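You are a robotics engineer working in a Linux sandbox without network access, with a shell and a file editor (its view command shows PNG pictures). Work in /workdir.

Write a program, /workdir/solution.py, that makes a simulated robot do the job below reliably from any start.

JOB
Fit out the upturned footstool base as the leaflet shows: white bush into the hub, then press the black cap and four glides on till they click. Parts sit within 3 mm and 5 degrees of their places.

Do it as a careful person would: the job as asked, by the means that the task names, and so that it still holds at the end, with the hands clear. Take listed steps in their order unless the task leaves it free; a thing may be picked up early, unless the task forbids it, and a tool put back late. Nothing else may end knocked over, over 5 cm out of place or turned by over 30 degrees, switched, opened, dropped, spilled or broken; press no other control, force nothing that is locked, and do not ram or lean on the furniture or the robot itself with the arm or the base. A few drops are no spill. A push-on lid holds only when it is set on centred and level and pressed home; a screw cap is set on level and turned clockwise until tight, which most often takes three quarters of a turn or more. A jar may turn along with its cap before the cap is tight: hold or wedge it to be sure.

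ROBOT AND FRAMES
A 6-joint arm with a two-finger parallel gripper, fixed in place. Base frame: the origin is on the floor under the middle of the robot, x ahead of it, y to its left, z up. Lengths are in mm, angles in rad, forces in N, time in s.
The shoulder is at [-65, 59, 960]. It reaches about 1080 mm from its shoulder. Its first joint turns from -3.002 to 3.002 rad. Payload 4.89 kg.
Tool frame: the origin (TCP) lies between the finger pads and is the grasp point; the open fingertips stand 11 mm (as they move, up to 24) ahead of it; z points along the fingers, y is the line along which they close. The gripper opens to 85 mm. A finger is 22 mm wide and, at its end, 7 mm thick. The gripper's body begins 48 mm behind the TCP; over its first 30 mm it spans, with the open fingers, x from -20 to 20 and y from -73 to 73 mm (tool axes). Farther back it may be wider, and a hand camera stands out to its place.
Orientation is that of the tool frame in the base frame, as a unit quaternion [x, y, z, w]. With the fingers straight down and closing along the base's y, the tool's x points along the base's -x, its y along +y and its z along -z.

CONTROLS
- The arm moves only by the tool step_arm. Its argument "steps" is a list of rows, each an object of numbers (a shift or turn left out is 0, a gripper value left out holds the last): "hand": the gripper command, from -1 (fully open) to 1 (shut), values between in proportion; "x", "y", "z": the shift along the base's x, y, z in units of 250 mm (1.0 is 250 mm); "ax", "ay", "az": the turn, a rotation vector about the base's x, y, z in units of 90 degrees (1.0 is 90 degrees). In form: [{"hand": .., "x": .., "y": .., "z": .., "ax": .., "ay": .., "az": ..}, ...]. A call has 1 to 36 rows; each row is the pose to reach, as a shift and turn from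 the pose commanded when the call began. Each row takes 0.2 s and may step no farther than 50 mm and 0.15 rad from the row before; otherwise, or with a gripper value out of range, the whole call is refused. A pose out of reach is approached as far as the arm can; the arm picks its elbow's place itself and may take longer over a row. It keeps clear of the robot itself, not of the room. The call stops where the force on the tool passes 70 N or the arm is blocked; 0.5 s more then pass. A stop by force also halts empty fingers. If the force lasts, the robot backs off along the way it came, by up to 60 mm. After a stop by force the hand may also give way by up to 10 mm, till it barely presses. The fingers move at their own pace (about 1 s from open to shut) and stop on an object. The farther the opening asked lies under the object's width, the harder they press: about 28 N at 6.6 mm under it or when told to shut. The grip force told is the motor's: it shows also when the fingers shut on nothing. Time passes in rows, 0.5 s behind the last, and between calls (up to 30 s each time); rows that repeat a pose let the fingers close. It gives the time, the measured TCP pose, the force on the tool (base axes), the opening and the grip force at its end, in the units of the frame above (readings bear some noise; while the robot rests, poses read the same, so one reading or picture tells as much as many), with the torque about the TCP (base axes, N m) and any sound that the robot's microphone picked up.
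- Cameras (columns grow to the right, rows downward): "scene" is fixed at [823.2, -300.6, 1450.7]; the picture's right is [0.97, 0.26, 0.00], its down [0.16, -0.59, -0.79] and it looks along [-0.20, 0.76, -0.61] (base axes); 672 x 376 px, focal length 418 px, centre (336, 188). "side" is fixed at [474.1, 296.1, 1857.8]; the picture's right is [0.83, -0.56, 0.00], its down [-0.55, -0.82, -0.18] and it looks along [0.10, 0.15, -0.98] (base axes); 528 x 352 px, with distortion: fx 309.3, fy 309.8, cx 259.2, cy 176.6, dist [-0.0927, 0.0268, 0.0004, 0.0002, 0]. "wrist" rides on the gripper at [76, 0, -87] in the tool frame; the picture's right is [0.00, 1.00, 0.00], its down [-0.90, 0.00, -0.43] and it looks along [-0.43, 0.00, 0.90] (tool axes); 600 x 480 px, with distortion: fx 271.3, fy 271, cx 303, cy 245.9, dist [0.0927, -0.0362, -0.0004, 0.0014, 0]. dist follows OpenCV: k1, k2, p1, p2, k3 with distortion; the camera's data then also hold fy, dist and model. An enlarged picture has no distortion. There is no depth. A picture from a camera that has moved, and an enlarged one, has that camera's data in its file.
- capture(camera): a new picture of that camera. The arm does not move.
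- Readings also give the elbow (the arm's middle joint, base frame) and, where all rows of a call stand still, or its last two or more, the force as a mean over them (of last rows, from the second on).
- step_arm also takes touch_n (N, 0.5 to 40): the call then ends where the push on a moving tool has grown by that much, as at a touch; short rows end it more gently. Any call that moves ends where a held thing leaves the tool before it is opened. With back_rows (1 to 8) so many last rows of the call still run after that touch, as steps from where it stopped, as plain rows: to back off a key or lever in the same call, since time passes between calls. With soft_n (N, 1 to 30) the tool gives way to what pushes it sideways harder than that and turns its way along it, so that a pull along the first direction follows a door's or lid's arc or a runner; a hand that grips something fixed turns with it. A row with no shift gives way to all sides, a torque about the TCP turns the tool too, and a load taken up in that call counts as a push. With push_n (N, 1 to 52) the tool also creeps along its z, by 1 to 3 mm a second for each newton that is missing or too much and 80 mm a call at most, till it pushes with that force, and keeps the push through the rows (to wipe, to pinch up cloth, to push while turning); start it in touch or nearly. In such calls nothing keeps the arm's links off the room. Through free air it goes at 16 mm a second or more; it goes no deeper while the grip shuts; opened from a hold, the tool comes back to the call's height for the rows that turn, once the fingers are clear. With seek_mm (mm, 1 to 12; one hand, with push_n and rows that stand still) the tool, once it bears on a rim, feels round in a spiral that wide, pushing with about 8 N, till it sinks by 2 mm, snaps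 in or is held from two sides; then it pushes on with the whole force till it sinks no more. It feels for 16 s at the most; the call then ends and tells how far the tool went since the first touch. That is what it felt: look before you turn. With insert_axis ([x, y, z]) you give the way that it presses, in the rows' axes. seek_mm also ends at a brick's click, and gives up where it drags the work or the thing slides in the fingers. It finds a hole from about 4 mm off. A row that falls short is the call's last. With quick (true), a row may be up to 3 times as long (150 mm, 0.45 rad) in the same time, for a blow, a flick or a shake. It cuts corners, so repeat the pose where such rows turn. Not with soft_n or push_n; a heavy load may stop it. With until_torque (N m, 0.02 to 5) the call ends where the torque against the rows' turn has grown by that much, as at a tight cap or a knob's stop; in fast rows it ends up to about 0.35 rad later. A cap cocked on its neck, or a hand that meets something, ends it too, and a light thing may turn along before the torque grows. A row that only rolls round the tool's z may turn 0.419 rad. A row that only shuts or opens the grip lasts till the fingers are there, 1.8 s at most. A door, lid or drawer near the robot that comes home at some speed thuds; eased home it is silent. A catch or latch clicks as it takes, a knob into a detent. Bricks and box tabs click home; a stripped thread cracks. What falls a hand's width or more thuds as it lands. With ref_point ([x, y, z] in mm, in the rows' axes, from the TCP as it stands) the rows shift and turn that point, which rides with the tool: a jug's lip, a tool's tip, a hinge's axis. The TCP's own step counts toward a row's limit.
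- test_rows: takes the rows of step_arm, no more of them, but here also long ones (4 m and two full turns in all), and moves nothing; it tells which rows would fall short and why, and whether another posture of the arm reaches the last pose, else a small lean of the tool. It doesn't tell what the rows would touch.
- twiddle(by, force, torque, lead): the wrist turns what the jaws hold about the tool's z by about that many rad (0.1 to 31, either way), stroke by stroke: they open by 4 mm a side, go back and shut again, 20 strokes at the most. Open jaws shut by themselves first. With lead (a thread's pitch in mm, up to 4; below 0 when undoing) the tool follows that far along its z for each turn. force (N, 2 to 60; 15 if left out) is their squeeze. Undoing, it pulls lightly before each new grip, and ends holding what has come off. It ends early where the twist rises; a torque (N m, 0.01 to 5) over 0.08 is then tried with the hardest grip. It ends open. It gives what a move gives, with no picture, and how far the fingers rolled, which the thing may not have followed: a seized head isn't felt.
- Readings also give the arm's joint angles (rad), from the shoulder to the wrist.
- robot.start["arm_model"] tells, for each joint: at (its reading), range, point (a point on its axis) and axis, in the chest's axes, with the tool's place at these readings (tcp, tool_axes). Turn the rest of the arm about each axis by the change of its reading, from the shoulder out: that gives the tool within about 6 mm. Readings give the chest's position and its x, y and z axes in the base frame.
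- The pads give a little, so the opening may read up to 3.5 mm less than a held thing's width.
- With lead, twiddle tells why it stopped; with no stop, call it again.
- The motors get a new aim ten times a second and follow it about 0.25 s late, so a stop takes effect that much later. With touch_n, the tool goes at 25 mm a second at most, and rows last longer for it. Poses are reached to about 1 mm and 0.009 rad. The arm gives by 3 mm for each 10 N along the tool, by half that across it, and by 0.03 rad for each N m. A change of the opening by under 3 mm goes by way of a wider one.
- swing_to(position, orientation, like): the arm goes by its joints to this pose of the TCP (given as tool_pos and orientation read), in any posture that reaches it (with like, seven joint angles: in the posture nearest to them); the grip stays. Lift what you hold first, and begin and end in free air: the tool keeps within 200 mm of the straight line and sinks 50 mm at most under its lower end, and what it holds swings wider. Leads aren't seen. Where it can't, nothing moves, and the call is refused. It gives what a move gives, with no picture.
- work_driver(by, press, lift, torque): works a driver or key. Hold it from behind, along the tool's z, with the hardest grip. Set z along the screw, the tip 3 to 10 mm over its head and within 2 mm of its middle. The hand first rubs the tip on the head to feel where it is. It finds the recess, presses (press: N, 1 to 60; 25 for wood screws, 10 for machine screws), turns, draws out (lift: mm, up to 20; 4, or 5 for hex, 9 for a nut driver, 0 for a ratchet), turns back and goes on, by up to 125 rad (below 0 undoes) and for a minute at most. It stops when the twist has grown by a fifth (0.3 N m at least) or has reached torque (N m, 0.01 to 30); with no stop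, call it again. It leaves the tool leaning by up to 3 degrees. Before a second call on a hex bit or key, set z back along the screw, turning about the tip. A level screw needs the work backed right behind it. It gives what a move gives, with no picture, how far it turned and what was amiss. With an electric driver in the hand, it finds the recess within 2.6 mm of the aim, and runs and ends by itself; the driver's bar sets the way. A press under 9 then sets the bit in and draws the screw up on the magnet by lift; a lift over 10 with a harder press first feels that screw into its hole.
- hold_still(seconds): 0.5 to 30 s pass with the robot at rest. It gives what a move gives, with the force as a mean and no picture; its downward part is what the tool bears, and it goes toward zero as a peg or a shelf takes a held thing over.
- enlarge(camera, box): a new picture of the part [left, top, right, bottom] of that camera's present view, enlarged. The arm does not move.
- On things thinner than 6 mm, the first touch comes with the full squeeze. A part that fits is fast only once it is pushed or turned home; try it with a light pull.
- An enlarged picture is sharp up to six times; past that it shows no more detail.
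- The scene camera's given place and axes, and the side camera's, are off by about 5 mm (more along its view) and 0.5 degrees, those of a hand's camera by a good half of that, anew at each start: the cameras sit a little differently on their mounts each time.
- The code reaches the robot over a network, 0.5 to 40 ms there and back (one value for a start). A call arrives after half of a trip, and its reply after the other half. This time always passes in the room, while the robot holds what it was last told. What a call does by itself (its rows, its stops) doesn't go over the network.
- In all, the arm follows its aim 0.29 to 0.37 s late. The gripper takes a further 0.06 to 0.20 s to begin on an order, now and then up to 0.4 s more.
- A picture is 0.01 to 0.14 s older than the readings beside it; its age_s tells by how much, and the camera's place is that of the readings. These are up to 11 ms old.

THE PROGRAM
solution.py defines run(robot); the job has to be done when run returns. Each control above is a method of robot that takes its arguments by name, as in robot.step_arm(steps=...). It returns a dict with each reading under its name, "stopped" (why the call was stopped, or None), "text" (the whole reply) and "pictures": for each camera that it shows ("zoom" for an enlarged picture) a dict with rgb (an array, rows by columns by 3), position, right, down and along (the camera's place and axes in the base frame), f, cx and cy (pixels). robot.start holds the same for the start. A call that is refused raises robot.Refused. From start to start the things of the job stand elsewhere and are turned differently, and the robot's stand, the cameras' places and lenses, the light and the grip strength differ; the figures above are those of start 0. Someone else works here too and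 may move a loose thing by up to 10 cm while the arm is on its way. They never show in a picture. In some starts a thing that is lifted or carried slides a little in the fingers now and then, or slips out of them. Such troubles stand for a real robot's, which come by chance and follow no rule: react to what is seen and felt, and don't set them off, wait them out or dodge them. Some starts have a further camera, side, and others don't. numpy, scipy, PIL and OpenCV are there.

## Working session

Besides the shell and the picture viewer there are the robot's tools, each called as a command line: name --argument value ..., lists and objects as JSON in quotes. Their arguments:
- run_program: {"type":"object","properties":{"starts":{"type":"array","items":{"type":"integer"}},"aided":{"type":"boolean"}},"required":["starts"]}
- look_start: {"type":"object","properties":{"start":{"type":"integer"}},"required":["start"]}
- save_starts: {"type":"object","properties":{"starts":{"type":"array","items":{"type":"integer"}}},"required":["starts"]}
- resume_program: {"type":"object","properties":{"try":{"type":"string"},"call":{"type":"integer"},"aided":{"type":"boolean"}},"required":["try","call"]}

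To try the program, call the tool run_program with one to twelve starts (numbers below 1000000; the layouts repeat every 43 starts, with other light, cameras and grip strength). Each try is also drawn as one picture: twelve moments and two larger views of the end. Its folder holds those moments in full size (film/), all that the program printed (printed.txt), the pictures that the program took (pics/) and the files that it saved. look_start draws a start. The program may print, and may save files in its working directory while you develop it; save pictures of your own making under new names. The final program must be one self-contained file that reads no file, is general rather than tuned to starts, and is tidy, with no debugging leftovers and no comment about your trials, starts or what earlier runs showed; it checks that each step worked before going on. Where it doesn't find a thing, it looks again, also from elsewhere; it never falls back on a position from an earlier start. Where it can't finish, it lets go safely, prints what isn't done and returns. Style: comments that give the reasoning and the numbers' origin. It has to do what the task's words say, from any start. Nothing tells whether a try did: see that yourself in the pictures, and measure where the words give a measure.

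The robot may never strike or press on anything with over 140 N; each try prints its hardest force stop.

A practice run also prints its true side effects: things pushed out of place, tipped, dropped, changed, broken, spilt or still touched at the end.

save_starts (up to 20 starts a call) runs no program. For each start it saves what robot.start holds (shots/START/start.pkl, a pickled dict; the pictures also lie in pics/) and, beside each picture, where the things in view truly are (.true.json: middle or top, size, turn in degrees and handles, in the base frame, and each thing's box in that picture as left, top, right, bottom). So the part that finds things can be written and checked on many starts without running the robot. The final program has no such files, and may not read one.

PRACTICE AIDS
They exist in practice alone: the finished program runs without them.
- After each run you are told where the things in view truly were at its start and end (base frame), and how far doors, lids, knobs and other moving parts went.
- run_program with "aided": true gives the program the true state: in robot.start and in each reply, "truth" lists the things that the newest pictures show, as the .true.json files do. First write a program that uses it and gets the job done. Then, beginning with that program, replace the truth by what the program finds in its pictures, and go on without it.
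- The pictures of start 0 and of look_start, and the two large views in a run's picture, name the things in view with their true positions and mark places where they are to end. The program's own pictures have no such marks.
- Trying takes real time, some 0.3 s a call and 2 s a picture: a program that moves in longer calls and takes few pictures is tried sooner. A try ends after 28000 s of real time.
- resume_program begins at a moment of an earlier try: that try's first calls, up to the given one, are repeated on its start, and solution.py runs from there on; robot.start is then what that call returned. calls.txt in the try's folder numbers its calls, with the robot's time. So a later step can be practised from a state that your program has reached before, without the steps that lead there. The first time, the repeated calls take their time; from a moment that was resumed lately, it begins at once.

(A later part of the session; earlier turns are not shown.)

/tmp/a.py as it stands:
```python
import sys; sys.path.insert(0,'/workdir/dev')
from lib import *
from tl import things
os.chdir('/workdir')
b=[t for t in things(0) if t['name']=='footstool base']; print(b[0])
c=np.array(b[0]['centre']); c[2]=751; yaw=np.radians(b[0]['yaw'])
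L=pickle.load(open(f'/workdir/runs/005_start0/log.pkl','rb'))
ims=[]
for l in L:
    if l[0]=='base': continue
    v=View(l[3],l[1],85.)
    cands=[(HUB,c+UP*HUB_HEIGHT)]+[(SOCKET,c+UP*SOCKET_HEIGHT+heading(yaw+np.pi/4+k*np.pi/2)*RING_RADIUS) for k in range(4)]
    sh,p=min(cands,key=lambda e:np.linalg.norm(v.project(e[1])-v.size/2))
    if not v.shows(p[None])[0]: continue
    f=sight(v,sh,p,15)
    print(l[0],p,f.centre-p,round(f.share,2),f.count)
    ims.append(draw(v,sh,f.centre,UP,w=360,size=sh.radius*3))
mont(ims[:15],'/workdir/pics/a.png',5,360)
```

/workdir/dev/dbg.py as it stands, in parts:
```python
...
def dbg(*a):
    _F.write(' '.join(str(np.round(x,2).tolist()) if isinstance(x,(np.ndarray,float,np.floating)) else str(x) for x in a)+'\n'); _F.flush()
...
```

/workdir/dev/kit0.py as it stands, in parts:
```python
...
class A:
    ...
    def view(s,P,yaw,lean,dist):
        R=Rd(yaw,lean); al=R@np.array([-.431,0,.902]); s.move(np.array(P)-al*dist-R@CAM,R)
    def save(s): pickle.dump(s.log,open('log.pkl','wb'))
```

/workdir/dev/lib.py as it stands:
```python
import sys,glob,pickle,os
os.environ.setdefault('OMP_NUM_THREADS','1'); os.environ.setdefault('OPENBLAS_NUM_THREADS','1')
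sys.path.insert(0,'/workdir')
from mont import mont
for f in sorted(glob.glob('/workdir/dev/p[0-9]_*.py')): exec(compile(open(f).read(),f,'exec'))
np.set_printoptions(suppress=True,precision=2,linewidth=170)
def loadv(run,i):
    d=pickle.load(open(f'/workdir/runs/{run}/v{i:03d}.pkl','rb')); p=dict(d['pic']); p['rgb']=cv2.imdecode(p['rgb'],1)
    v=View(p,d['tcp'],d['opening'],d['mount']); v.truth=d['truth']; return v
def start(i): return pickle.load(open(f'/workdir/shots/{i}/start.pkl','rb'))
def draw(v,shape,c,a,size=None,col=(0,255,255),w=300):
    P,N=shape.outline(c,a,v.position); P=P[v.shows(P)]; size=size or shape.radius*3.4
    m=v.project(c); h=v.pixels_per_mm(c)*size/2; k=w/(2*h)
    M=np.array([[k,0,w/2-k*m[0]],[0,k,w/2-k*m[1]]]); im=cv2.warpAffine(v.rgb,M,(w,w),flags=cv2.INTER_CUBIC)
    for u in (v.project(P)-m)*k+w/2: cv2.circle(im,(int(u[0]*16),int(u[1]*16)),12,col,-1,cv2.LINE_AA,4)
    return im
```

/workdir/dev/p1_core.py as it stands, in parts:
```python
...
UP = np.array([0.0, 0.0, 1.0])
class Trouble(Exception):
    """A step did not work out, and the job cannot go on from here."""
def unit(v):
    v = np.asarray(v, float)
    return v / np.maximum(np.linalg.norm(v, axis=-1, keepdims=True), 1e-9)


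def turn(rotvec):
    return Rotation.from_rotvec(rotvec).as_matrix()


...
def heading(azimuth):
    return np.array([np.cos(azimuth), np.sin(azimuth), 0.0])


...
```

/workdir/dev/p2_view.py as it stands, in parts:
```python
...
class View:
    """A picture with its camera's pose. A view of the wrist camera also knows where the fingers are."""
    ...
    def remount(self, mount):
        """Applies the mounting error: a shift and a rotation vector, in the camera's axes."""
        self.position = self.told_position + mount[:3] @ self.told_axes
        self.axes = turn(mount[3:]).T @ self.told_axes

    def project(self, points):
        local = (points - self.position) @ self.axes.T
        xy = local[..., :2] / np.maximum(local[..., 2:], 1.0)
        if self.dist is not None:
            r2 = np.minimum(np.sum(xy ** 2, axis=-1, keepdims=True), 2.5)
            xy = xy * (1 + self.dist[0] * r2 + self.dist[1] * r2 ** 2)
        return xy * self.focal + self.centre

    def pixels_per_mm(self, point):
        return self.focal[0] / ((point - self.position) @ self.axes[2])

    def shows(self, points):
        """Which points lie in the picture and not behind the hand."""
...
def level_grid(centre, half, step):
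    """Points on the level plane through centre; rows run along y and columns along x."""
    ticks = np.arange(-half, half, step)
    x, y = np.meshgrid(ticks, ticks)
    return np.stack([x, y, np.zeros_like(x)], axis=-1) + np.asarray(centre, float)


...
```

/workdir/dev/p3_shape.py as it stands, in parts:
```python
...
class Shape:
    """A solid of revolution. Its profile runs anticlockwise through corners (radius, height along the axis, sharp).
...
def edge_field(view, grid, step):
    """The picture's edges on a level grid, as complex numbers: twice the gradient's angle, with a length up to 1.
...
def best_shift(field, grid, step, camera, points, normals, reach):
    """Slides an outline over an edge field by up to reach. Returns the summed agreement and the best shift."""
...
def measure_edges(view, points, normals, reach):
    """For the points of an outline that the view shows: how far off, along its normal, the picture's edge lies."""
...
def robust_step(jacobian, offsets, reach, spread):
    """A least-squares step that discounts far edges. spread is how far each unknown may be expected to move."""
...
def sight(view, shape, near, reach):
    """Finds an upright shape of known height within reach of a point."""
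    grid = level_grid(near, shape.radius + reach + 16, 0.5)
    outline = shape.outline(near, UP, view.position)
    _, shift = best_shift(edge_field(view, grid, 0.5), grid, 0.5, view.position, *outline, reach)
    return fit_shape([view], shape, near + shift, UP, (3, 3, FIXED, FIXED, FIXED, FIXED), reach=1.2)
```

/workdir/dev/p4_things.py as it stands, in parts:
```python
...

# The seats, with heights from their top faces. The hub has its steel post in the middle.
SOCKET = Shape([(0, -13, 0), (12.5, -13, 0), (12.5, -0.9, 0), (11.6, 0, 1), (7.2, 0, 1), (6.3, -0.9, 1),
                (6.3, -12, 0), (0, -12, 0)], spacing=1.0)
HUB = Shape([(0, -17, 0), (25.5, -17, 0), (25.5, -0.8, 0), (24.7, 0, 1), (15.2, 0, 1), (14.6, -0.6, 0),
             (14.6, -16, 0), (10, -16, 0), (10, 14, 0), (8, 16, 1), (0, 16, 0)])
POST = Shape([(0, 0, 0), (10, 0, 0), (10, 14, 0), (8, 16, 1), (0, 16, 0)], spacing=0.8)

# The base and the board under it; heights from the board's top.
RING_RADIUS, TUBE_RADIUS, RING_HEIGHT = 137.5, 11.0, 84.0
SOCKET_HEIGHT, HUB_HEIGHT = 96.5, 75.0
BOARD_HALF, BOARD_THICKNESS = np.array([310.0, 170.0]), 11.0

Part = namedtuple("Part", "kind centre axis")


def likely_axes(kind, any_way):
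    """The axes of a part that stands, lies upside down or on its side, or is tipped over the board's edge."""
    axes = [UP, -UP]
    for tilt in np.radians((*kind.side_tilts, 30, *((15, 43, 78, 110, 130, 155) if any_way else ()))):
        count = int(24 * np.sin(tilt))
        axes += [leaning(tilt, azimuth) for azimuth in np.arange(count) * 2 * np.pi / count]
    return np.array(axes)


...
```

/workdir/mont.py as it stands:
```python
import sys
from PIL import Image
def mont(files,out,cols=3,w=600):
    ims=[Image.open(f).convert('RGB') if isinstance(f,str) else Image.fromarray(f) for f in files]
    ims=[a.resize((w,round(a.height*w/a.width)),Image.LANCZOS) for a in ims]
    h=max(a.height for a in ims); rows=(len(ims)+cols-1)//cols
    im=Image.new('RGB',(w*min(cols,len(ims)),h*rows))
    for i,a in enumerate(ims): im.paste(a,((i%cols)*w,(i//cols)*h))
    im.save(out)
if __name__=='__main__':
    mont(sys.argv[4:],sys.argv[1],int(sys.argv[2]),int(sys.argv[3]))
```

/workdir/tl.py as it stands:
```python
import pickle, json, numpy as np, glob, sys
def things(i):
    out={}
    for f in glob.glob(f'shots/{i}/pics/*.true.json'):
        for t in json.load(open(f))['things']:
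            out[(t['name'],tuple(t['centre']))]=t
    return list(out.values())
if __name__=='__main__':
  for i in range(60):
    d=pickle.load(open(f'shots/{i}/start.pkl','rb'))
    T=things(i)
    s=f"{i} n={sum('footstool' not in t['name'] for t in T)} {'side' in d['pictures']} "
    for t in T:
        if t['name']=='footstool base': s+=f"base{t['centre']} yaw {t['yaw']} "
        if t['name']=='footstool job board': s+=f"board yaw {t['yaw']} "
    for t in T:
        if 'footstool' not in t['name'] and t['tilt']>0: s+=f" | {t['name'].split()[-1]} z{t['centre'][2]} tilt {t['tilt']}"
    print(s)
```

View /workdir/pics/a.png

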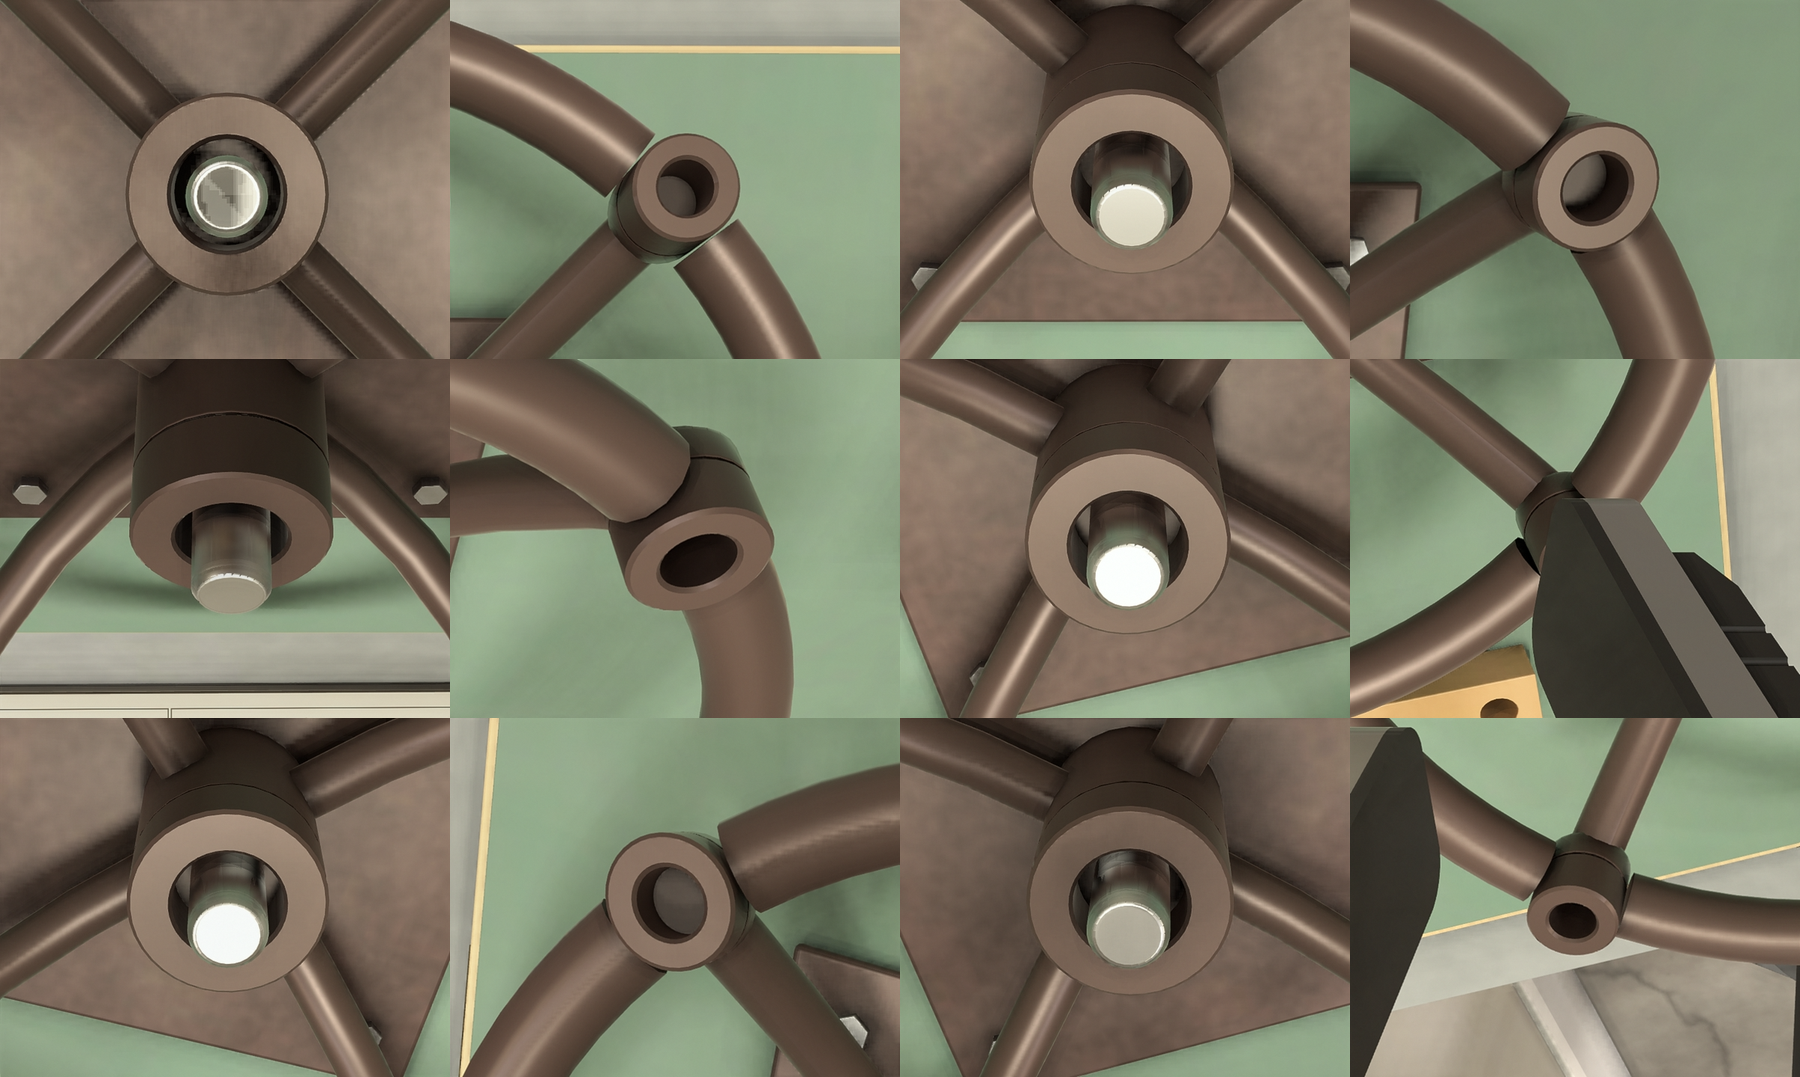

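```bash
cd /workdir/dev; ls ../shots | tr '\n' ' '; ls ../shots/0 ../shots/0/pics; sed -i 's/things(0)/things(43)/' /tmp/a.py; python3 /tmp/a.py
```

```text
0 1 10 11 12 13 14 15 16 17 18 19 2 20 21 22 23 24 25 26 27 28 29 3 30 31 32 33 34 35 36 37 38 39 4 40 41 42 43 44 45 46 47 48 49 5 50 51 52 53 54 55 56 57 58 59 6 7 8 9 ../shots/0:
pics
start.pkl

../shots/0/pics:
000_scene.json
000_scene.png
000_scene.true.json
000_side.json
000_side.png
000_side.true.json
000_wrist.json
000_wrist.png
000_wrist.true.json
{'name': 'footstool base', 'centre': [665.0, 410.0, 799.0], 'size': [297.0, 297.0, 97.0], 'yaw': -45.0, 'tilt': 0, 'foot_top_z': [751.0, 848.0], 'box': [293, 143, 434, 262]}
hub [665. 410. 826.] [ 1.4   3.07 -0.  ] 0.83 384
s0 [527.5 410.  847.5] [ 4.37  3.09 -0.  ] 0.82 258
s1 [665.  272.5 847.5] [ 1.45  6.08 -0.  ] 0.85 258
hub [665. 410. 826.] [ 1.85  2.85 -0.  ] 0.74 403
s0 [527.5 410.  847.5] [ 4.48  3.08 -0.  ] 0.84 258
s1 [665.  272.5 847.5] [ 1.74  5.6  -0.  ] 0.89 258
hub [665. 410. 826.] [2.8  4.23 0.  ] 0.73 324
s0 [527.5 410.  847.5] [4.27 4.73 0.  ] 0.87 240
s1 [665.  272.5 847.5] [3.07 5.81 0.  ] 0.88 240
hub [665. 410. 826.] [-1.63  2.82 -0.  ] 0.76 404
s1 [665.  272.5 847.5] [-1.75  5.49 -0.  ] 0.84 258
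hub [665. 410. 826.] [ 2.43 -0.03 -0.  ] 0.73 405
s0 [527.5 410.  847.5] [ 5.01 -0.04 -0.  ] 0.83 258
hub [665. 410. 826.] [-1.57 -0.65 -0.  ] 0.74 404
s0 [527.5 410.  847.5] [ 0.76 -0.51 -0.  ] 0.69 252
hub [665. 410. 826.] [-2.27 -0.8  -0.  ] 0.74 402
s0 [527.5 410.  847.5] [ 0.08 -0.76 -0.  ] 0.69 252
```

View /workdir/pics/a.png

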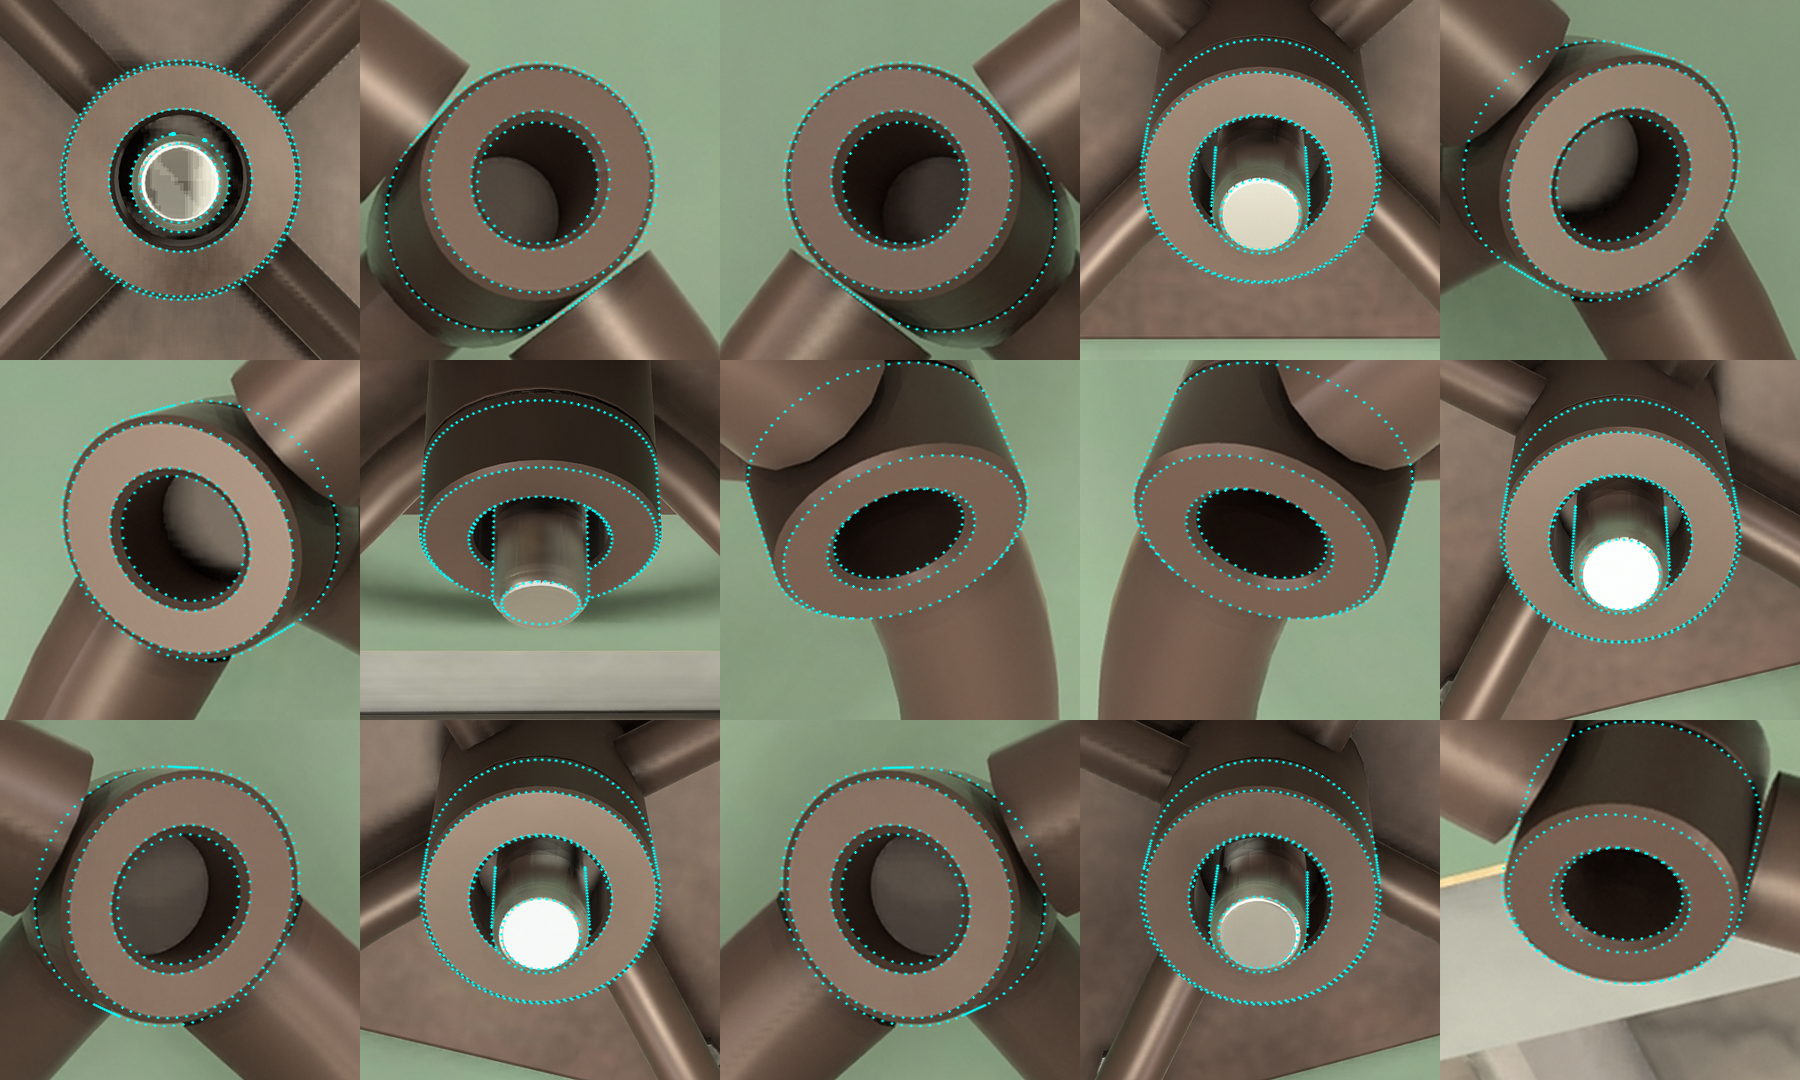

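```bash
cd /workdir/dev; cat > ba.py <<'E'
from lib import *
from scipy.optimize import least_squares
os.chdir('/workdir')
L=pickle.load(open(f'/workdir/runs/005_start0/log.pkl','rb'))
V=[(l[0],View(l[3],l[1],85.)) for l in L]
def seat(x,k):
    c=x[6:9]
    return c+UP*x[11] if k==4 else c+UP*96.5+heading(x[9]+np.pi/4+k*np.pi/2)*x[10]
def solve(tags,x):
  for it in range(3):
    obs=[]
    for t,v in V:
        if t not in tags: continue
        v.remount(x[:6])
        for k in range(5):
            p=seat(x,k); sh=HUB if k==4 else SOCKET
            if v.shows(p+np.array([heading(a)*sh.radius for a in range(6)])).all():
                f=sight(v,sh,p,12 if it==0 else 2); 
                if f.share>.55: obs.append((v,k,v.project(f.centre)))
    def res(x):
        r=[]
        for v,k,uv in obs:
            v.remount(x[:6]); p=seat(x,k); r+=list((v.project(p)-uv)/v.pixels_per_mm(p))
        return np.r_[r,x[:3]/30,x[3:6]*10]
    s=least_squares(res,x,x_scale=[1,1,1,.003,.003,.003,1,1,1,.01,1,1]); x=s.x
  print(len(obs),x[:3],np.degrees(x[3:6]),x[6:9],np.degrees(x[9]),x[10:],'rms',np.sqrt(np.mean(s.fun**2)), 'max',abs(s.fun).max())
  return x
x0=np.r_[np.zeros(6),665,410,751,-np.pi/4,135,75]
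if __name__=='__main__':
  x=solve(('hub','s0','s1'),x0); solve(('base',),x0); np.save('/tmp/x0.npy',x)
E
python3 ba.py
```

```text
17 [ 0.09 -2.59 -0.06] [-0.04 -0.1   0.08] [665.13 410.89 751.1 ] -45.14518692358439 [134.47  74.76] rms 0.15012916123749281 max 0.3842191486664867
8 [-0.02 -1.2   0.65] [ 0.28 -0.07  0.04] [664.93 410.85 750.64] -45.12558638904073 [134.33  74.22] rms 0.11498278384318442 max 0.3800896747705397
```

```bash
cd /workdir/dev; cat > /tmp/a.py <<'E'
import sys; sys.path.insert(0,'/workdir/dev')
from lib import *
L=pickle.load(open(f'/workdir/runs/005_start0/log.pkl','rb')); x=np.load('/tmp/x0.npy'); c=x[6:9]; yaw=x[9]
def tube(P,T,r,cam):
    n=unit(np.cross(P-cam,T)); return np.concatenate([P+r*n,P-r*n])
ims=[]
for l in L[:20]:
    if l[0]!='base': continue
    v=View(l[3],l[1],85.,x[:6]); k=1.5; im=cv2.resize(v.rgb,None,fx=k,fy=k,interpolation=cv2.INTER_CUBIC)
    a=np.linspace(0,2*np.pi,120); H=np.array([heading(t) for t in a])
    pts=[tube(c+H*134.5+UP*86,np.cross(UP,H),10.5,v.position)]
    r=np.linspace(26,122,20); z=np.interp(r,[25,60,95,122],[36,44,58,74]); dz=np.gradient(z,r)
    for q in range(4):
        h=heading(yaw+np.pi/4+q*np.pi/2); pts.append(tube(c+r[:,None]*h+z[:,None]*UP,h+dz[:,None]*UP,8,v.position))
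        h=heading(yaw+q*np.pi/2); pts.append(c+h*75+np.cross(UP,h)*np.linspace(-75,75,20)[:,None]+UP*4)
    for u in (v.project(np.concatenate(pts))+.5)*k-.5: cv2.circle(im,(int(u[0]*16),int(u[1]*16)),14,(0,255,255),-1,cv2.LINE_AA,4)
    ims.append(im)
mont(ims[:4],'/workdir/pics/a.png',2,900)
E
python3 /tmp/a.py
```

```text
(no output)
```

View /workdir/pics/a.png

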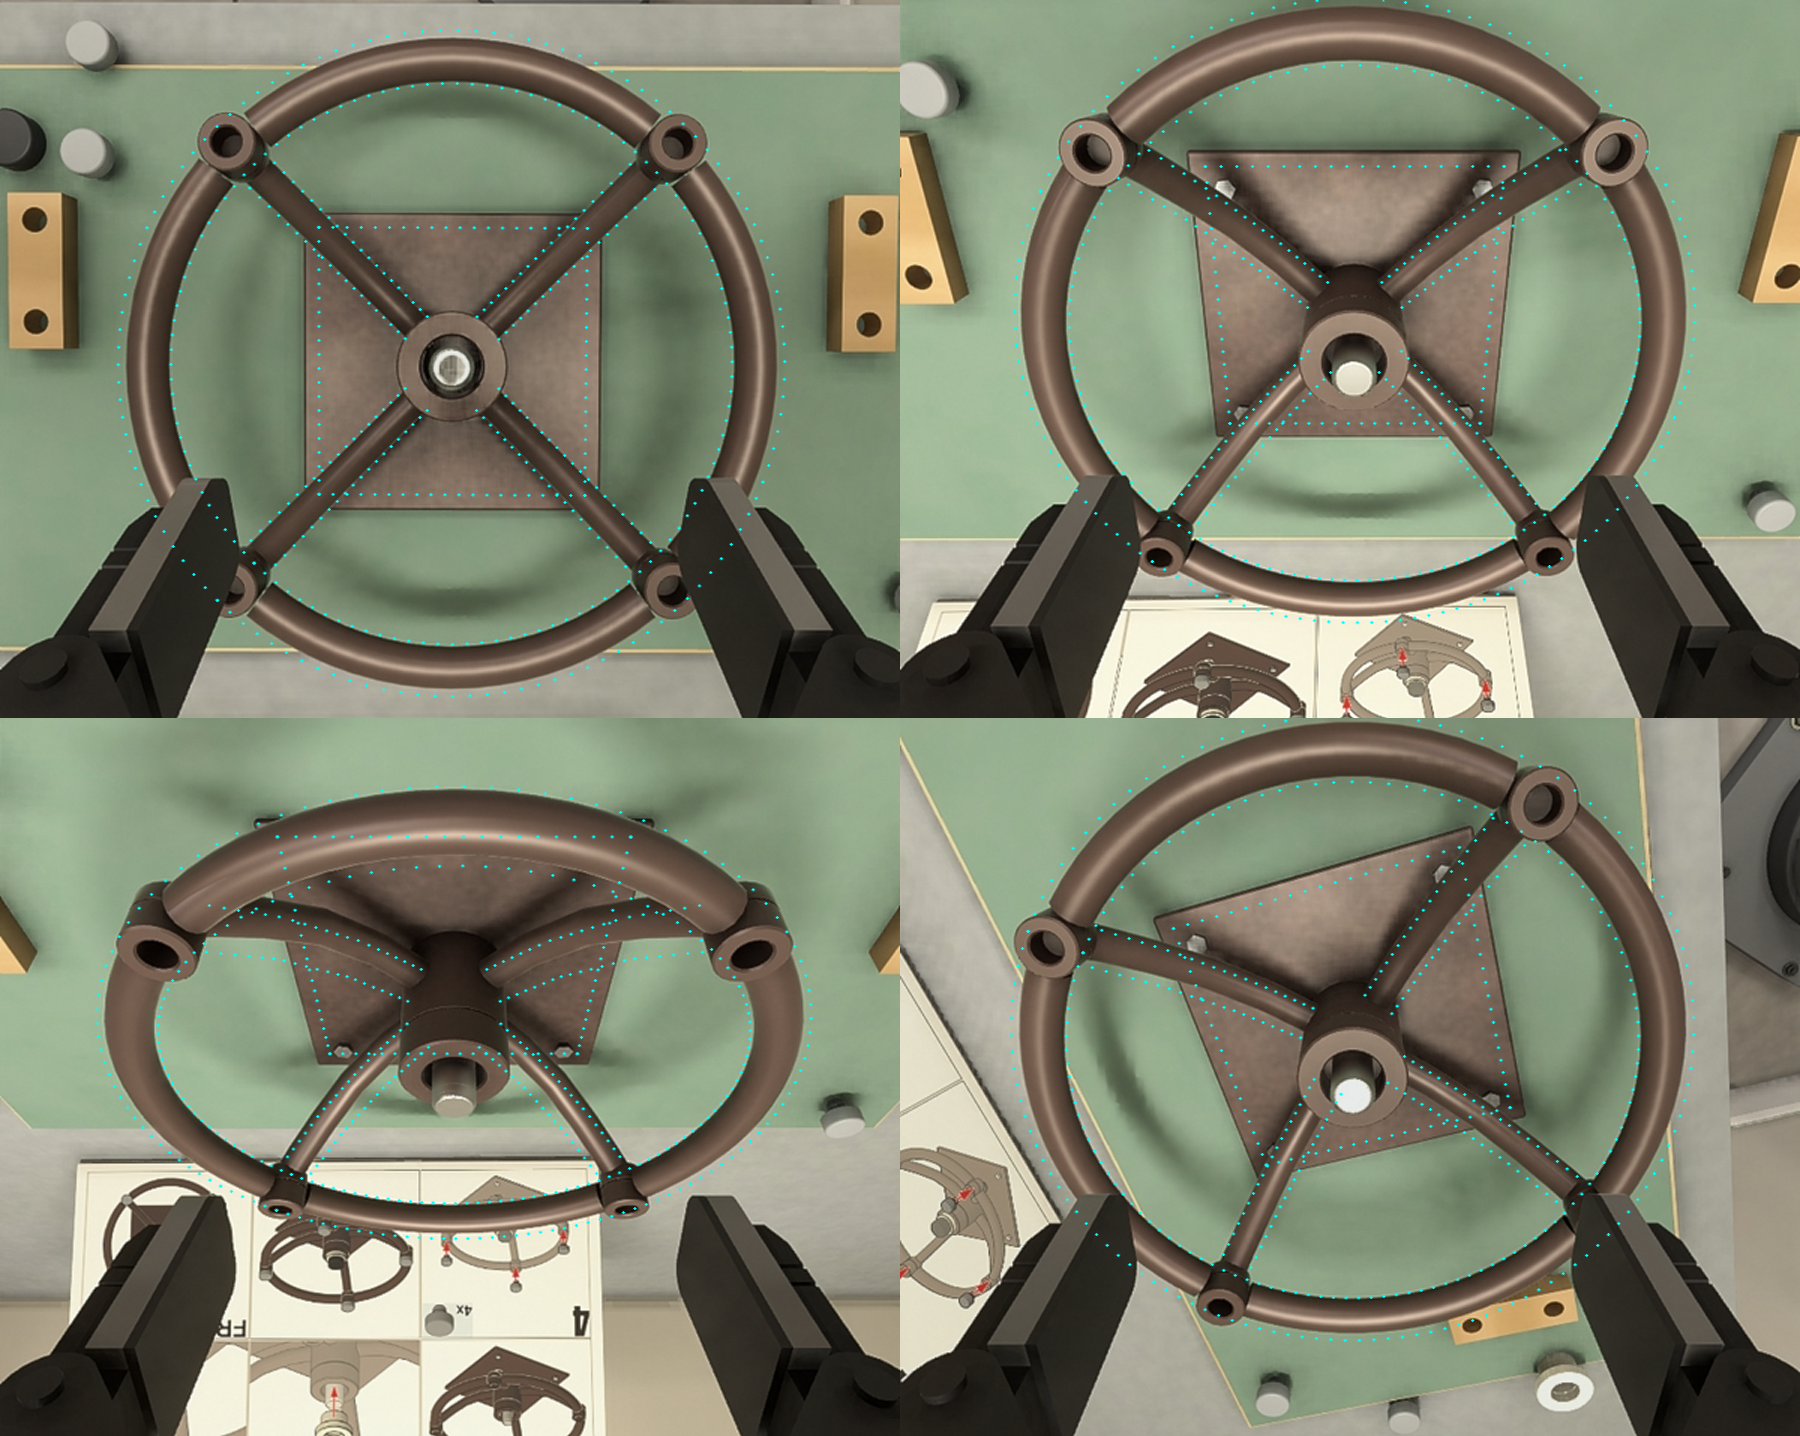

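```bash
cd /workdir/dev; cat > /tmp/a.py <<'E'
import sys; sys.path.insert(0,'/workdir/dev')
from lib import *
L=pickle.load(open(f'/workdir/runs/005_start0/log.pkl','rb')); x=np.load('/tmp/x0.npy'); c=x[6:9]; yaw=x[9]
V=[View(l[3],l[1],85.,x[:6]) for l in L[:24] if l[0]=='base']
def tube(P,T,r,cam):
    n=unit(np.cross(P-cam,T)); return np.concatenate([P+r*n,P-r*n]),np.concatenate([n,n])
def cat(l): return np.concatenate([a for a,b in l]),np.concatenate([b for a,b in l])
def ring(p,cam):
    a=np.linspace(0,2*np.pi,160); a=a[abs((a%(np.pi/2))-np.pi/4)>.15]+yaw; H=np.array([heading(t) for t in a]); return tube(c+H*p[0]+UP*p[1],np.cross(UP,H),p[2],cam)
def spokes(p,cam):
    r=np.linspace(35,115,20); z=np.polyval(np.polyfit([25,75,122],p[:3],2),r); dz=np.gradient(z,r)
    return cat([tube(c+r[:,None]*h+z[:,None]*UP,h+dz[:,None]*UP,p[3],cam) for h in [heading(yaw+np.pi/4+q*np.pi/2) for q in range(4)]])
def plate(p,cam):
    return cat([tube(c+h*p[0]+np.cross(UP,h)*np.linspace(-60,60,20)[:,None]+UP*p[1],np.cross(UP,h),0,cam) for h in [heading(yaw+q*np.pi/2) for q in range(4)]])
def fit(f,p,reach0):
    p=np.array(p,float)
    for reach in np.geomspace(reach0,1.2,12):
        J=[];O=[]
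        for v in V:
            P,N=f(p,v.position); s=v.shows(P); _,_,o,ok=measure_edges(v,P,N,reach)
            D=np.array([np.sum((f(p+e*.01,v.position)[0]-P)*N,1)/.01 for e in np.eye(len(p))]).T[s]
            J.append(D[ok]);O.append(o[ok])
        p=p+robust_step(np.concatenate(J),np.concatenate(O),reach,[5]*len(p))
    print(f.__name__,p,np.median(abs(np.concatenate(O)))); return p
pr=fit(ring,[133,86,9],4); ps=fit(spokes,[25,43,72,7],5); pp=fit(plate,[83,4],4)
u=heading(yaw); w=np.cross(UP,u)
def onp(v,uv,z):
    d=np.r_[(np.array(uv)-v.centre)/v.focal,1]@v.axes; P=v.position+d*(z-v.position[2])/d[2]; return np.array([(P-c)@u,(P-c)@w])
for uv in ((8,193),(62,193),(9,349),(63,349),(35,220),(36,321),(843,196),(843,351),(870,222),(869,324)): print(onp(V[0],np.array(uv)/1.5,767))
E
python3 /tmp/a.py; cd /workdir; python3 - <<'E'
import glob,json,collections
n=collections.Counter()
for f in glob.glob('shots/*/pics/*.true.json'):
    for t in json.load(open(f))['things']: n[(t['name'],tuple(t['size']))]+=1
print(n)
E
```

```text
ring [134.19  84.19   8.6 ] 0.20458251620118575
spokes [27.07 37.2  67.58  7.56] 0.19559265642126158
plate [82.19  8.08] 0.3344775475988446
[240.47 -90.34]
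[211.19 -90.45]
[241.01  -5.92]
[211.56  -6.05]
[226.   -75.86]
[226.11 -21.21]
[-210.66  -90.44]
[-212.29   -6.87]
[-225.48  -76.55]
[-226.07  -21.56]
Counter({('grey foot glide', (25.0, 25.0, 22.0)): 720, ('white hub bush', (40.0, 40.0, 24.0)): 180, ('black post cap', (32.0, 32.0, 14.0)): 180, ('footstool base', (297.0, 297.0, 97.0)): 96, ('footstool job board', (620.0, 340.0, 27.0)): 42})
```

```bash
cd /workdir/dev
python3 - <<'E'
s=open('p4_things.py').read()
i=s.index('# The seats, with heights'); j=s.index('def likely_axes')
old_tail=s[j:]
open('old_p4_tail.py','w').write(old_tail)
s=s[:i]+'''# The seats, with heights from their top faces. The hub has its steel post in the middle.
SOCKET = Shape([(0, -13, 0), (12.5, -13, 0), (12.5, -0.9, 1), (11.6, 0, 1), (7.2, 0, 1), (6.3, -0.9, 1),
                (6.3, -12, 0), (0, -12, 0)], spacing=1.0)
HUB = Shape([(0, -18, 0), (25.5, -18, 0), (25.5, -0.8, 1), (24.7, 0, 1), (15.2, 0, 1), (14.6, -0.6, 0),
             (14.6, -16, 0), (10, -16, 0), (10, 14, 0), (8, 16, 1), (0, 16, 0)])
POST = Shape([(0, 0, 0), (10, 0, 0), (10, 14, 0), (8, 16, 1), (0, 16, 0)], spacing=0.8)

# The base and the board under it; heights from the board's top.
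RING_RADIUS, TUBE_RADIUS, RING_HEIGHT = 134.5, 8.7, 84.2
SOCKET_HEIGHT, HUB_HEIGHT = 96.5, 74.8
SPOKE_RADIUS, SPOKE_CURVE = 7.5, np.polynomial.Polynomial.fit([25, 75, 122], [27, 37.2, 67.6], 2)  # height by radius
PLATE_HALF, PLATE_THICKNESS = 82.5, 8.0
BOARD_HALF, BOARD_THICKNESS = np.array([310.0, 170.0]), 11.0
STRIP_AT, STRIP_HALF = np.array([226.0, -48.0, 0.0]), np.array([15.0, 42.5, 16.0])     # the two wooden strips

Part = namedtuple("Part", "kind centre axis")


def chroma(rgb):
    """Log colour ratios: (green against red and blue, red against blue)."""
    r, g, b = np.moveaxis(np.log(np.asarray(rgb) + 10.0), -1, 0)
    return np.stack([g - (r + b) / 2, r - b], axis=-1)
'''
open('p4_things.py','w').write(s)
E
cat > p5_site.py <<'E'


# ------------------------------------------------------------------------------------------------------- the workplace

USUAL_BENCH_HEIGHT = 750.0      # a first guess only; the calibration measures the height


def largest_patch(mask):
    labels, count = ndimage.label(mask)
    return labels == 1 + np.argmax(np.bincount(labels.ravel(), minlength=2)[1:]) if count else mask


def green_points(view, centre, half, step):
    """The points of a level plane that show the board's green mat."""
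    grid = level_grid(centre, half, step)
    green = chroma(view.colours(grid))[..., 0] - np.median(chroma(view.smooth[::4, ::4])[..., 0])
    mask = ndimage.binary_opening((green > 0.09) & view.shows(grid), iterations=2)
    # The ring and the spokes cut the mat into pieces, which lie close together.
    return grid[mask & largest_patch(ndimage.binary_dilation(mask, iterations=int(25 / step)))]


def tube_outline(points, tangents, radius, camera):
    across = unit(np.cross(points - camera, tangents))
    return np.concatenate([points + radius * across, points - radius * across]), np.concatenate([across, across])


def box_distance(offsets, half):
    """Signed distance to a box. Given (radius, height) as offsets, it is that to a cylinder."""
    beyond = [np.abs(offset) - size for offset, size in zip(offsets, half)]
    return np.sqrt(sum(np.maximum(b, 0) ** 2 for b in beyond)) + np.minimum(np.maximum.reduce(beyond), 0)


def part_distance(points, part):
    """Signed distance to the cylinder around a part."""
    offset = points - part.centre
    height = offset @ part.axis
    radius = np.sqrt(np.maximum(np.sum(offset ** 2, axis=-1) - height ** 2, 0))
    return box_distance([radius, height], [part.kind.shape.radius, part.kind.shape.high])


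class Base(namedtuple("Base", "centre yaw")):
    """The footstool base: the middle of its plate's underside, and the azimuth of its first socket.

    Its seats are numbered: 0 to 3 are the sockets and 4 is the hub.
    """

    def seat(self, k):
        if k == 4:
            return self.centre + UP * HUB_HEIGHT
        return self.centre + UP * SOCKET_HEIGHT + RING_RADIUS * heading(self.yaw + k * np.pi / 2)

    def distance(self, points):
        """Signed distance to the base, with the parts' room on it left free."""
        x, y, z = np.moveaxis((points - self.centre) @ turn(UP * self.yaw), -1, 0)
        along, across = np.maximum(np.abs(x), np.abs(y)), np.minimum(np.abs(x), np.abs(y))     # the nearest spoke
        radius, on_spoke = np.hypot(x, y), np.clip(along, 25, 125)
        spoke = np.sqrt((along - on_spoke) ** 2 + across ** 2 + (0.8 * (z - SPOKE_CURVE(on_spoke))) ** 2)
        return np.minimum.reduce([
            box_distance([(along + across) / np.sqrt(2), z], [PLATE_HALF, PLATE_THICKNESS]),
            box_distance([radius, z], [HUB.radius, HUB_HEIGHT]), box_distance([radius, z], [10, HUB_HEIGHT + HUB.high]),
            box_distance([np.hypot(along - RING_RADIUS, across), z - SOCKET_HEIGHT + 16], [SOCKET.radius, 16]),
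            np.hypot(radius - RING_RADIUS, z - RING_HEIGHT) - TUBE_RADIUS, spoke - SPOKE_RADIUS])


def find_base(view, near, reach):
    """The base, roughly: its place by the ring's outline and its turn by the spokes'. None if it is not in view."""
    step = 1.5
    grid = level_grid(near + UP * RING_HEIGHT, RING_RADIUS + reach + 20, step)
    field = edge_field(view, grid, step)
    outward = np.array([heading(a) for a in np.arange(120) * np.pi / 60])
    ring = tube_outline(near + UP * RING_HEIGHT + RING_RADIUS * outward, np.cross(UP, outward), TUBE_RADIUS, view.position)
    agreement, shift = best_shift(field, grid, step, view.position, *ring, reach)
    if agreement < 0.25 * len(ring[0]):
        return None
    radii = np.arange(35.0, 120.0, 4.0)[:, None]

    def spoke_agreement(azimuth):
        spoke = tube_outline(near + shift + radii * heading(azimuth) + SPOKE_CURVE(radii) * UP,
                             heading(azimuth) + SPOKE_CURVE.deriv()(radii) * UP, SPOKE_RADIUS, view.position)
        return best_shift(field, grid, step, view.position, *spoke, 0)[0]

    by_degree = np.array([spoke_agreement(a) for a in np.radians(np.arange(360))]).reshape(4, 90).sum(axis=0)
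    return Base(near + shift, np.radians(np.argmax(by_degree)))


class Site:
    """What is known of the workplace, and how far any point is from it."""

    def __init__(self, view, near, robot_root):
        """Reads the board's place, the bench's colour and the leaflet's place off a view from high above."""
        mat = green_points(view, near, 480, 2.0)
        if len(mat) < 5000:
            raise Trouble("the green board is not in view")
        (x, y), sides, angle = cv2.minAreaRect(mat[:, :2].astype(np.float32))
        if np.abs(np.sort(sides)[::-1] - 2 * BOARD_HALF).max() > 40:
            raise Trouble("the green board is not wholly in view")
        back = heading(np.radians(angle) + (np.pi / 2 if sides[0] > sides[1] else 0))
        self.origin = np.array([x, y, near[2]])
        back *= np.sign(back @ (self.origin - robot_root))
        self.axes = np.array([np.cross(back, UP), back, UP])      # to the right, to the back, up
        self.bench = near[2] - BOARD_THICKNESS
        beside = np.array([self.at(u, v) for u in (-420, -380, -340, 340, 380, 420) for v in range(-150, 150, 10)])
        colours = view.colours(beside[view.shows(beside)])
        self.grey = np.median(chroma(colours), axis=0)
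        self.leaflet = self._find_leaflet(view, np.median(colours))
        self.base = None
        self.loose, self.fitted = [], []

    def at(self, u, v, height=0.0):
        return self.origin + np.array([u, v, height]) @ self.axes

    def local(self, points):
        return np.moveaxis((points - self.origin) @ self.axes.T, -1, 0)

    def _find_leaflet(self, view, bench_brightness):
        """The leaflet's foot line v = a + b u, and the span of u that it may cover: (a, b, left, right)."""
        u, v = np.meshgrid(np.arange(-500.0, 500.0, 4.0), np.arange(BOARD_HALF[1] + 4, 330.0, 2.0))
        grid = self.origin + np.stack([u, v, 0 * u - BOARD_THICKNESS], axis=-1) @ self.axes
        seen = view.shows(grid)
        paper = largest_patch(ndimage.binary_closing(seen & (view.colours(grid)[..., 0] > 1.2 * bench_brightness)))
        first = paper.argmax(axis=0)
        columns = np.flatnonzero(paper.any(axis=0) & seen[np.maximum(first - 3, 0), np.arange(len(first))])
        if len(columns) < 30:
            return BOARD_HALF[1] + 10, 0.0, -400.0, 400.0          # keep off all the ground behind the board
        u, v = u[0, columns], v[first[columns], 0]
        slopes = np.linspace(-0.35, 0.35, 71)
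        feet = np.array([np.percentile(v - slope * u, 5) for slope in slopes])
        on_line = np.abs(v - slopes[:, None] * u - feet[:, None]) < 4
        best = np.argmax(on_line.sum(axis=1))
        ends = u[on_line[best]]
        # Where an end is hidden, the sheet may reach as far as its full width allows.
        return feet[best], slopes[best], min(ends[0], ends[-1] - LEAFLET_WIDTH), max(ends[-1], ends[0] + LEAFLET_WIDTH)

    def leaflet_distance(self, points):
        """Signed distance to the wedge behind the leaflet's face. It is 300 mm tall and leans back by 24 degrees."""
        u, v, z = self.local(points)
        foot, slope, left, right = self.leaflet
        before = (foot + slope * u - v) / np.hypot(1, slope) * np.cos(0.42) + (z + BOARD_THICKNESS) * np.sin(0.42)
        return np.maximum.reduce([before, left - 25 - u, u - right - 25, z - 275]) - 5

    def distance(self, points, without=None):
        """Signed distance to everything on the bench but the part given as without, and to the bench's ends."""
        u, v, z = self.local(points)
        distances = [z + BOARD_THICKNESS, 590 - np.abs(u), self.leaflet_distance(points),
                     box_distance([u, v, z + BOARD_THICKNESS], [*BOARD_HALF, BOARD_THICKNESS]),
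                     box_distance([np.abs(u) - STRIP_AT[0], v - STRIP_AT[1], z], STRIP_HALF), self.base.distance(points)]
        distances += [part_distance(points, part) for part in self.loose + self.fitted if part is not without]
        return np.minimum.reduce(distances)

    def floor(self, point):
        """The height of the level face under a point: the bench, the board, a strip or the base's plate."""
        u, v, _ = self.local(point)
        x, y, _ = (point - self.base.centre) @ turn(UP * (self.base.yaw + np.pi / 4))
        if max(abs(x), abs(y)) < PLATE_HALF:
            return self.origin[2] + PLATE_THICKNESS
        if abs(abs(u) - STRIP_AT[0]) < STRIP_HALF[0] and abs(v - STRIP_AT[1]) < STRIP_HALF[1]:
            return self.origin[2] + STRIP_HALF[2]
        return self.origin[2] if abs(u) < BOARD_HALF[0] and abs(v) < BOARD_HALF[1] else self.bench
E
sed -i 's/^Part = namedtuple/LEAFLET_WIDTH = 420.0\n\nPart = namedtuple/' p4_things.py
cat > /tmp/a.py <<'E'
import sys; sys.path.insert(0,'/workdir/dev')
from lib import *
import time
from tl import things
os.chdir('/workdir')
for s in range(1,60):
    d=start(s); v=View(d['pictures']['scene']); P=green_points(v,np.array([0,0,750.]),1300,5.)
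    b=[t for t in things(s) if t['name']=='footstool base']
    if b: print(s,len(P),(P.mean(0)-b[0]['centre'])[:2].round(),end='; ')
print(); ims=[]
for s in (1,6,8,13,16,20,28,33,37,42):
    T=eval(open(f'runs/008_start{s}/dbg.txt').read().split('\n')[2])
    b=[t for t in T if t['name']=='footstool base'][0]; c=np.array(b['centre']); c[2]=751
    v=loadv(f'008_start{s}',0); t0=time.time(); S=Site(v,c+[10,20,0],np.zeros(3)); B=find_base(v,S.origin,60)
    print(s,S.origin-c,np.degrees(np.arctan2(*S.axes[0,1::-1])).round(1),b['yaw'],B.centre-c,np.degrees(B.yaw),np.array(S.leaflet),S.grey,round(time.time()-t0,1))
    im=v.rgb.copy(); a,bb,l,r=S.leaflet
    for u in v.project(np.array([S.at(u,a+bb*u,-11) for u in np.linspace(l,r,30)]+[B.seat(k) for k in range(5)])): cv2.circle(im,(int(u[0]),int(u[1])),2,(255,0,0),-1)
    ims.append(im)
mont(ims,'pics/a.png',4,450)
E
python3 /tmp/a.py
```

```text
4 5173 [  9. -16.]; 6 5347 [ 11. -20.]; 8 5352 [ -9. -17.]; 9 5352 [  9. -16.]; 10 5610 [-6.  2.]; 15 5333 [ 19. -22.]; 20 5342 [ 8. 14.]; 21 5187 [ 19. -42.]; 22 5517 [-20.   0.]; 23 5295 [ 22. -15.]; 24 5404 [10. -2.]; 25 5475 [  3. -16.]; 27 5360 [  9. -21.]; 28 5122 [14. -2.]; 29 5452 [ 15. -19.]; 32 5602 [14. -4.]; 33 5498 [ 28. -15.]; 37 5436 [ -3. -13.]; 38 5603 [  6. -11.]; 39 5348 [19. -9.]; 40 5589 [7. 0.]; 42 5297 [-14. -27.]; 43 5621 [ 10. -10.]; 44 5430 [ 17. -17.]; 47 5151 [ 26. -18.]; 48 5625 [-3. 13.]; 49 5429 [ 10. -21.]; 51 5451 [-1. 17.]; 54 5499 [-13.   9.]; 55 5053 [17. -9.]; 56 5080 [ 24. -25.]; 57 4879 [  7. -11.]; 
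1 [-0.48 -0.44  0.  ] -44.7 -45.0 [-0.48 -0.44  0.  ] 0.0 [ 217.4     0.13 -132.    304.  ] [-0.01  0.07] 1.1
6 [-3.5  4.5  0. ] -45.0 -45.0 [1.  1.5 0. ] 89.0 [ 234.64    0.03 -264.    268.  ] [ 0.   -0.05] 1.1
8 [1.95 2.1  0.  ] -44.6 -45.0 [0.45 2.1  0.  ] 1.0 [ 180.    0. -400.  400.] [-0.02  0.06] 1.1
13 [4. 2. 0.] -45.0 -45.0 [8.5 2.  0. ] 1.0 [ 218.01   -0.06 -188.    408.  ] [0.   0.03] 1.1
16 [4. 5. 0.] 180.0 180.0 [-0.5  5.   0. ] 45.0 [ 225.76   -0.18 -252.    172.  ] [-0.01  0.12] 1.1
20 [ 0. -4.  0.] -90.0 -90.0 [ 3.  -5.5  0. ] 44.0 [ 240.4    0.1 -240.   264. ] [ 0.01 -0.01] 0.9
28 [ 1.5 -2.5  0. ] -45.0 -45.0 [ 1.5 -5.5  0. ] 89.0 [ 216.51   -0.04 -292.    340.  ] [-0.01 -0.03] 1.2
33 [-2. -2.  0.] -45.0 -45.0 [-3.5 -5.   0. ] 0.0 [ 218.    0. -340.  164.] [0.   0.07] 1.0
37 [-5.5  2.5  0. ] -45.0 -45.0 [-4.   2.5  0. ] 0.0 [ 231.98   -0.03 -272.    232.  ] [-0.    0.03] 1.1
42 [-4.73  0.47  0.  ] -89.7 -90.0 [-4.73  1.97  0.  ] 45.0 [ 206.97    0.02 -248.    176.  ] [-0.01  0.06] 1.1
```

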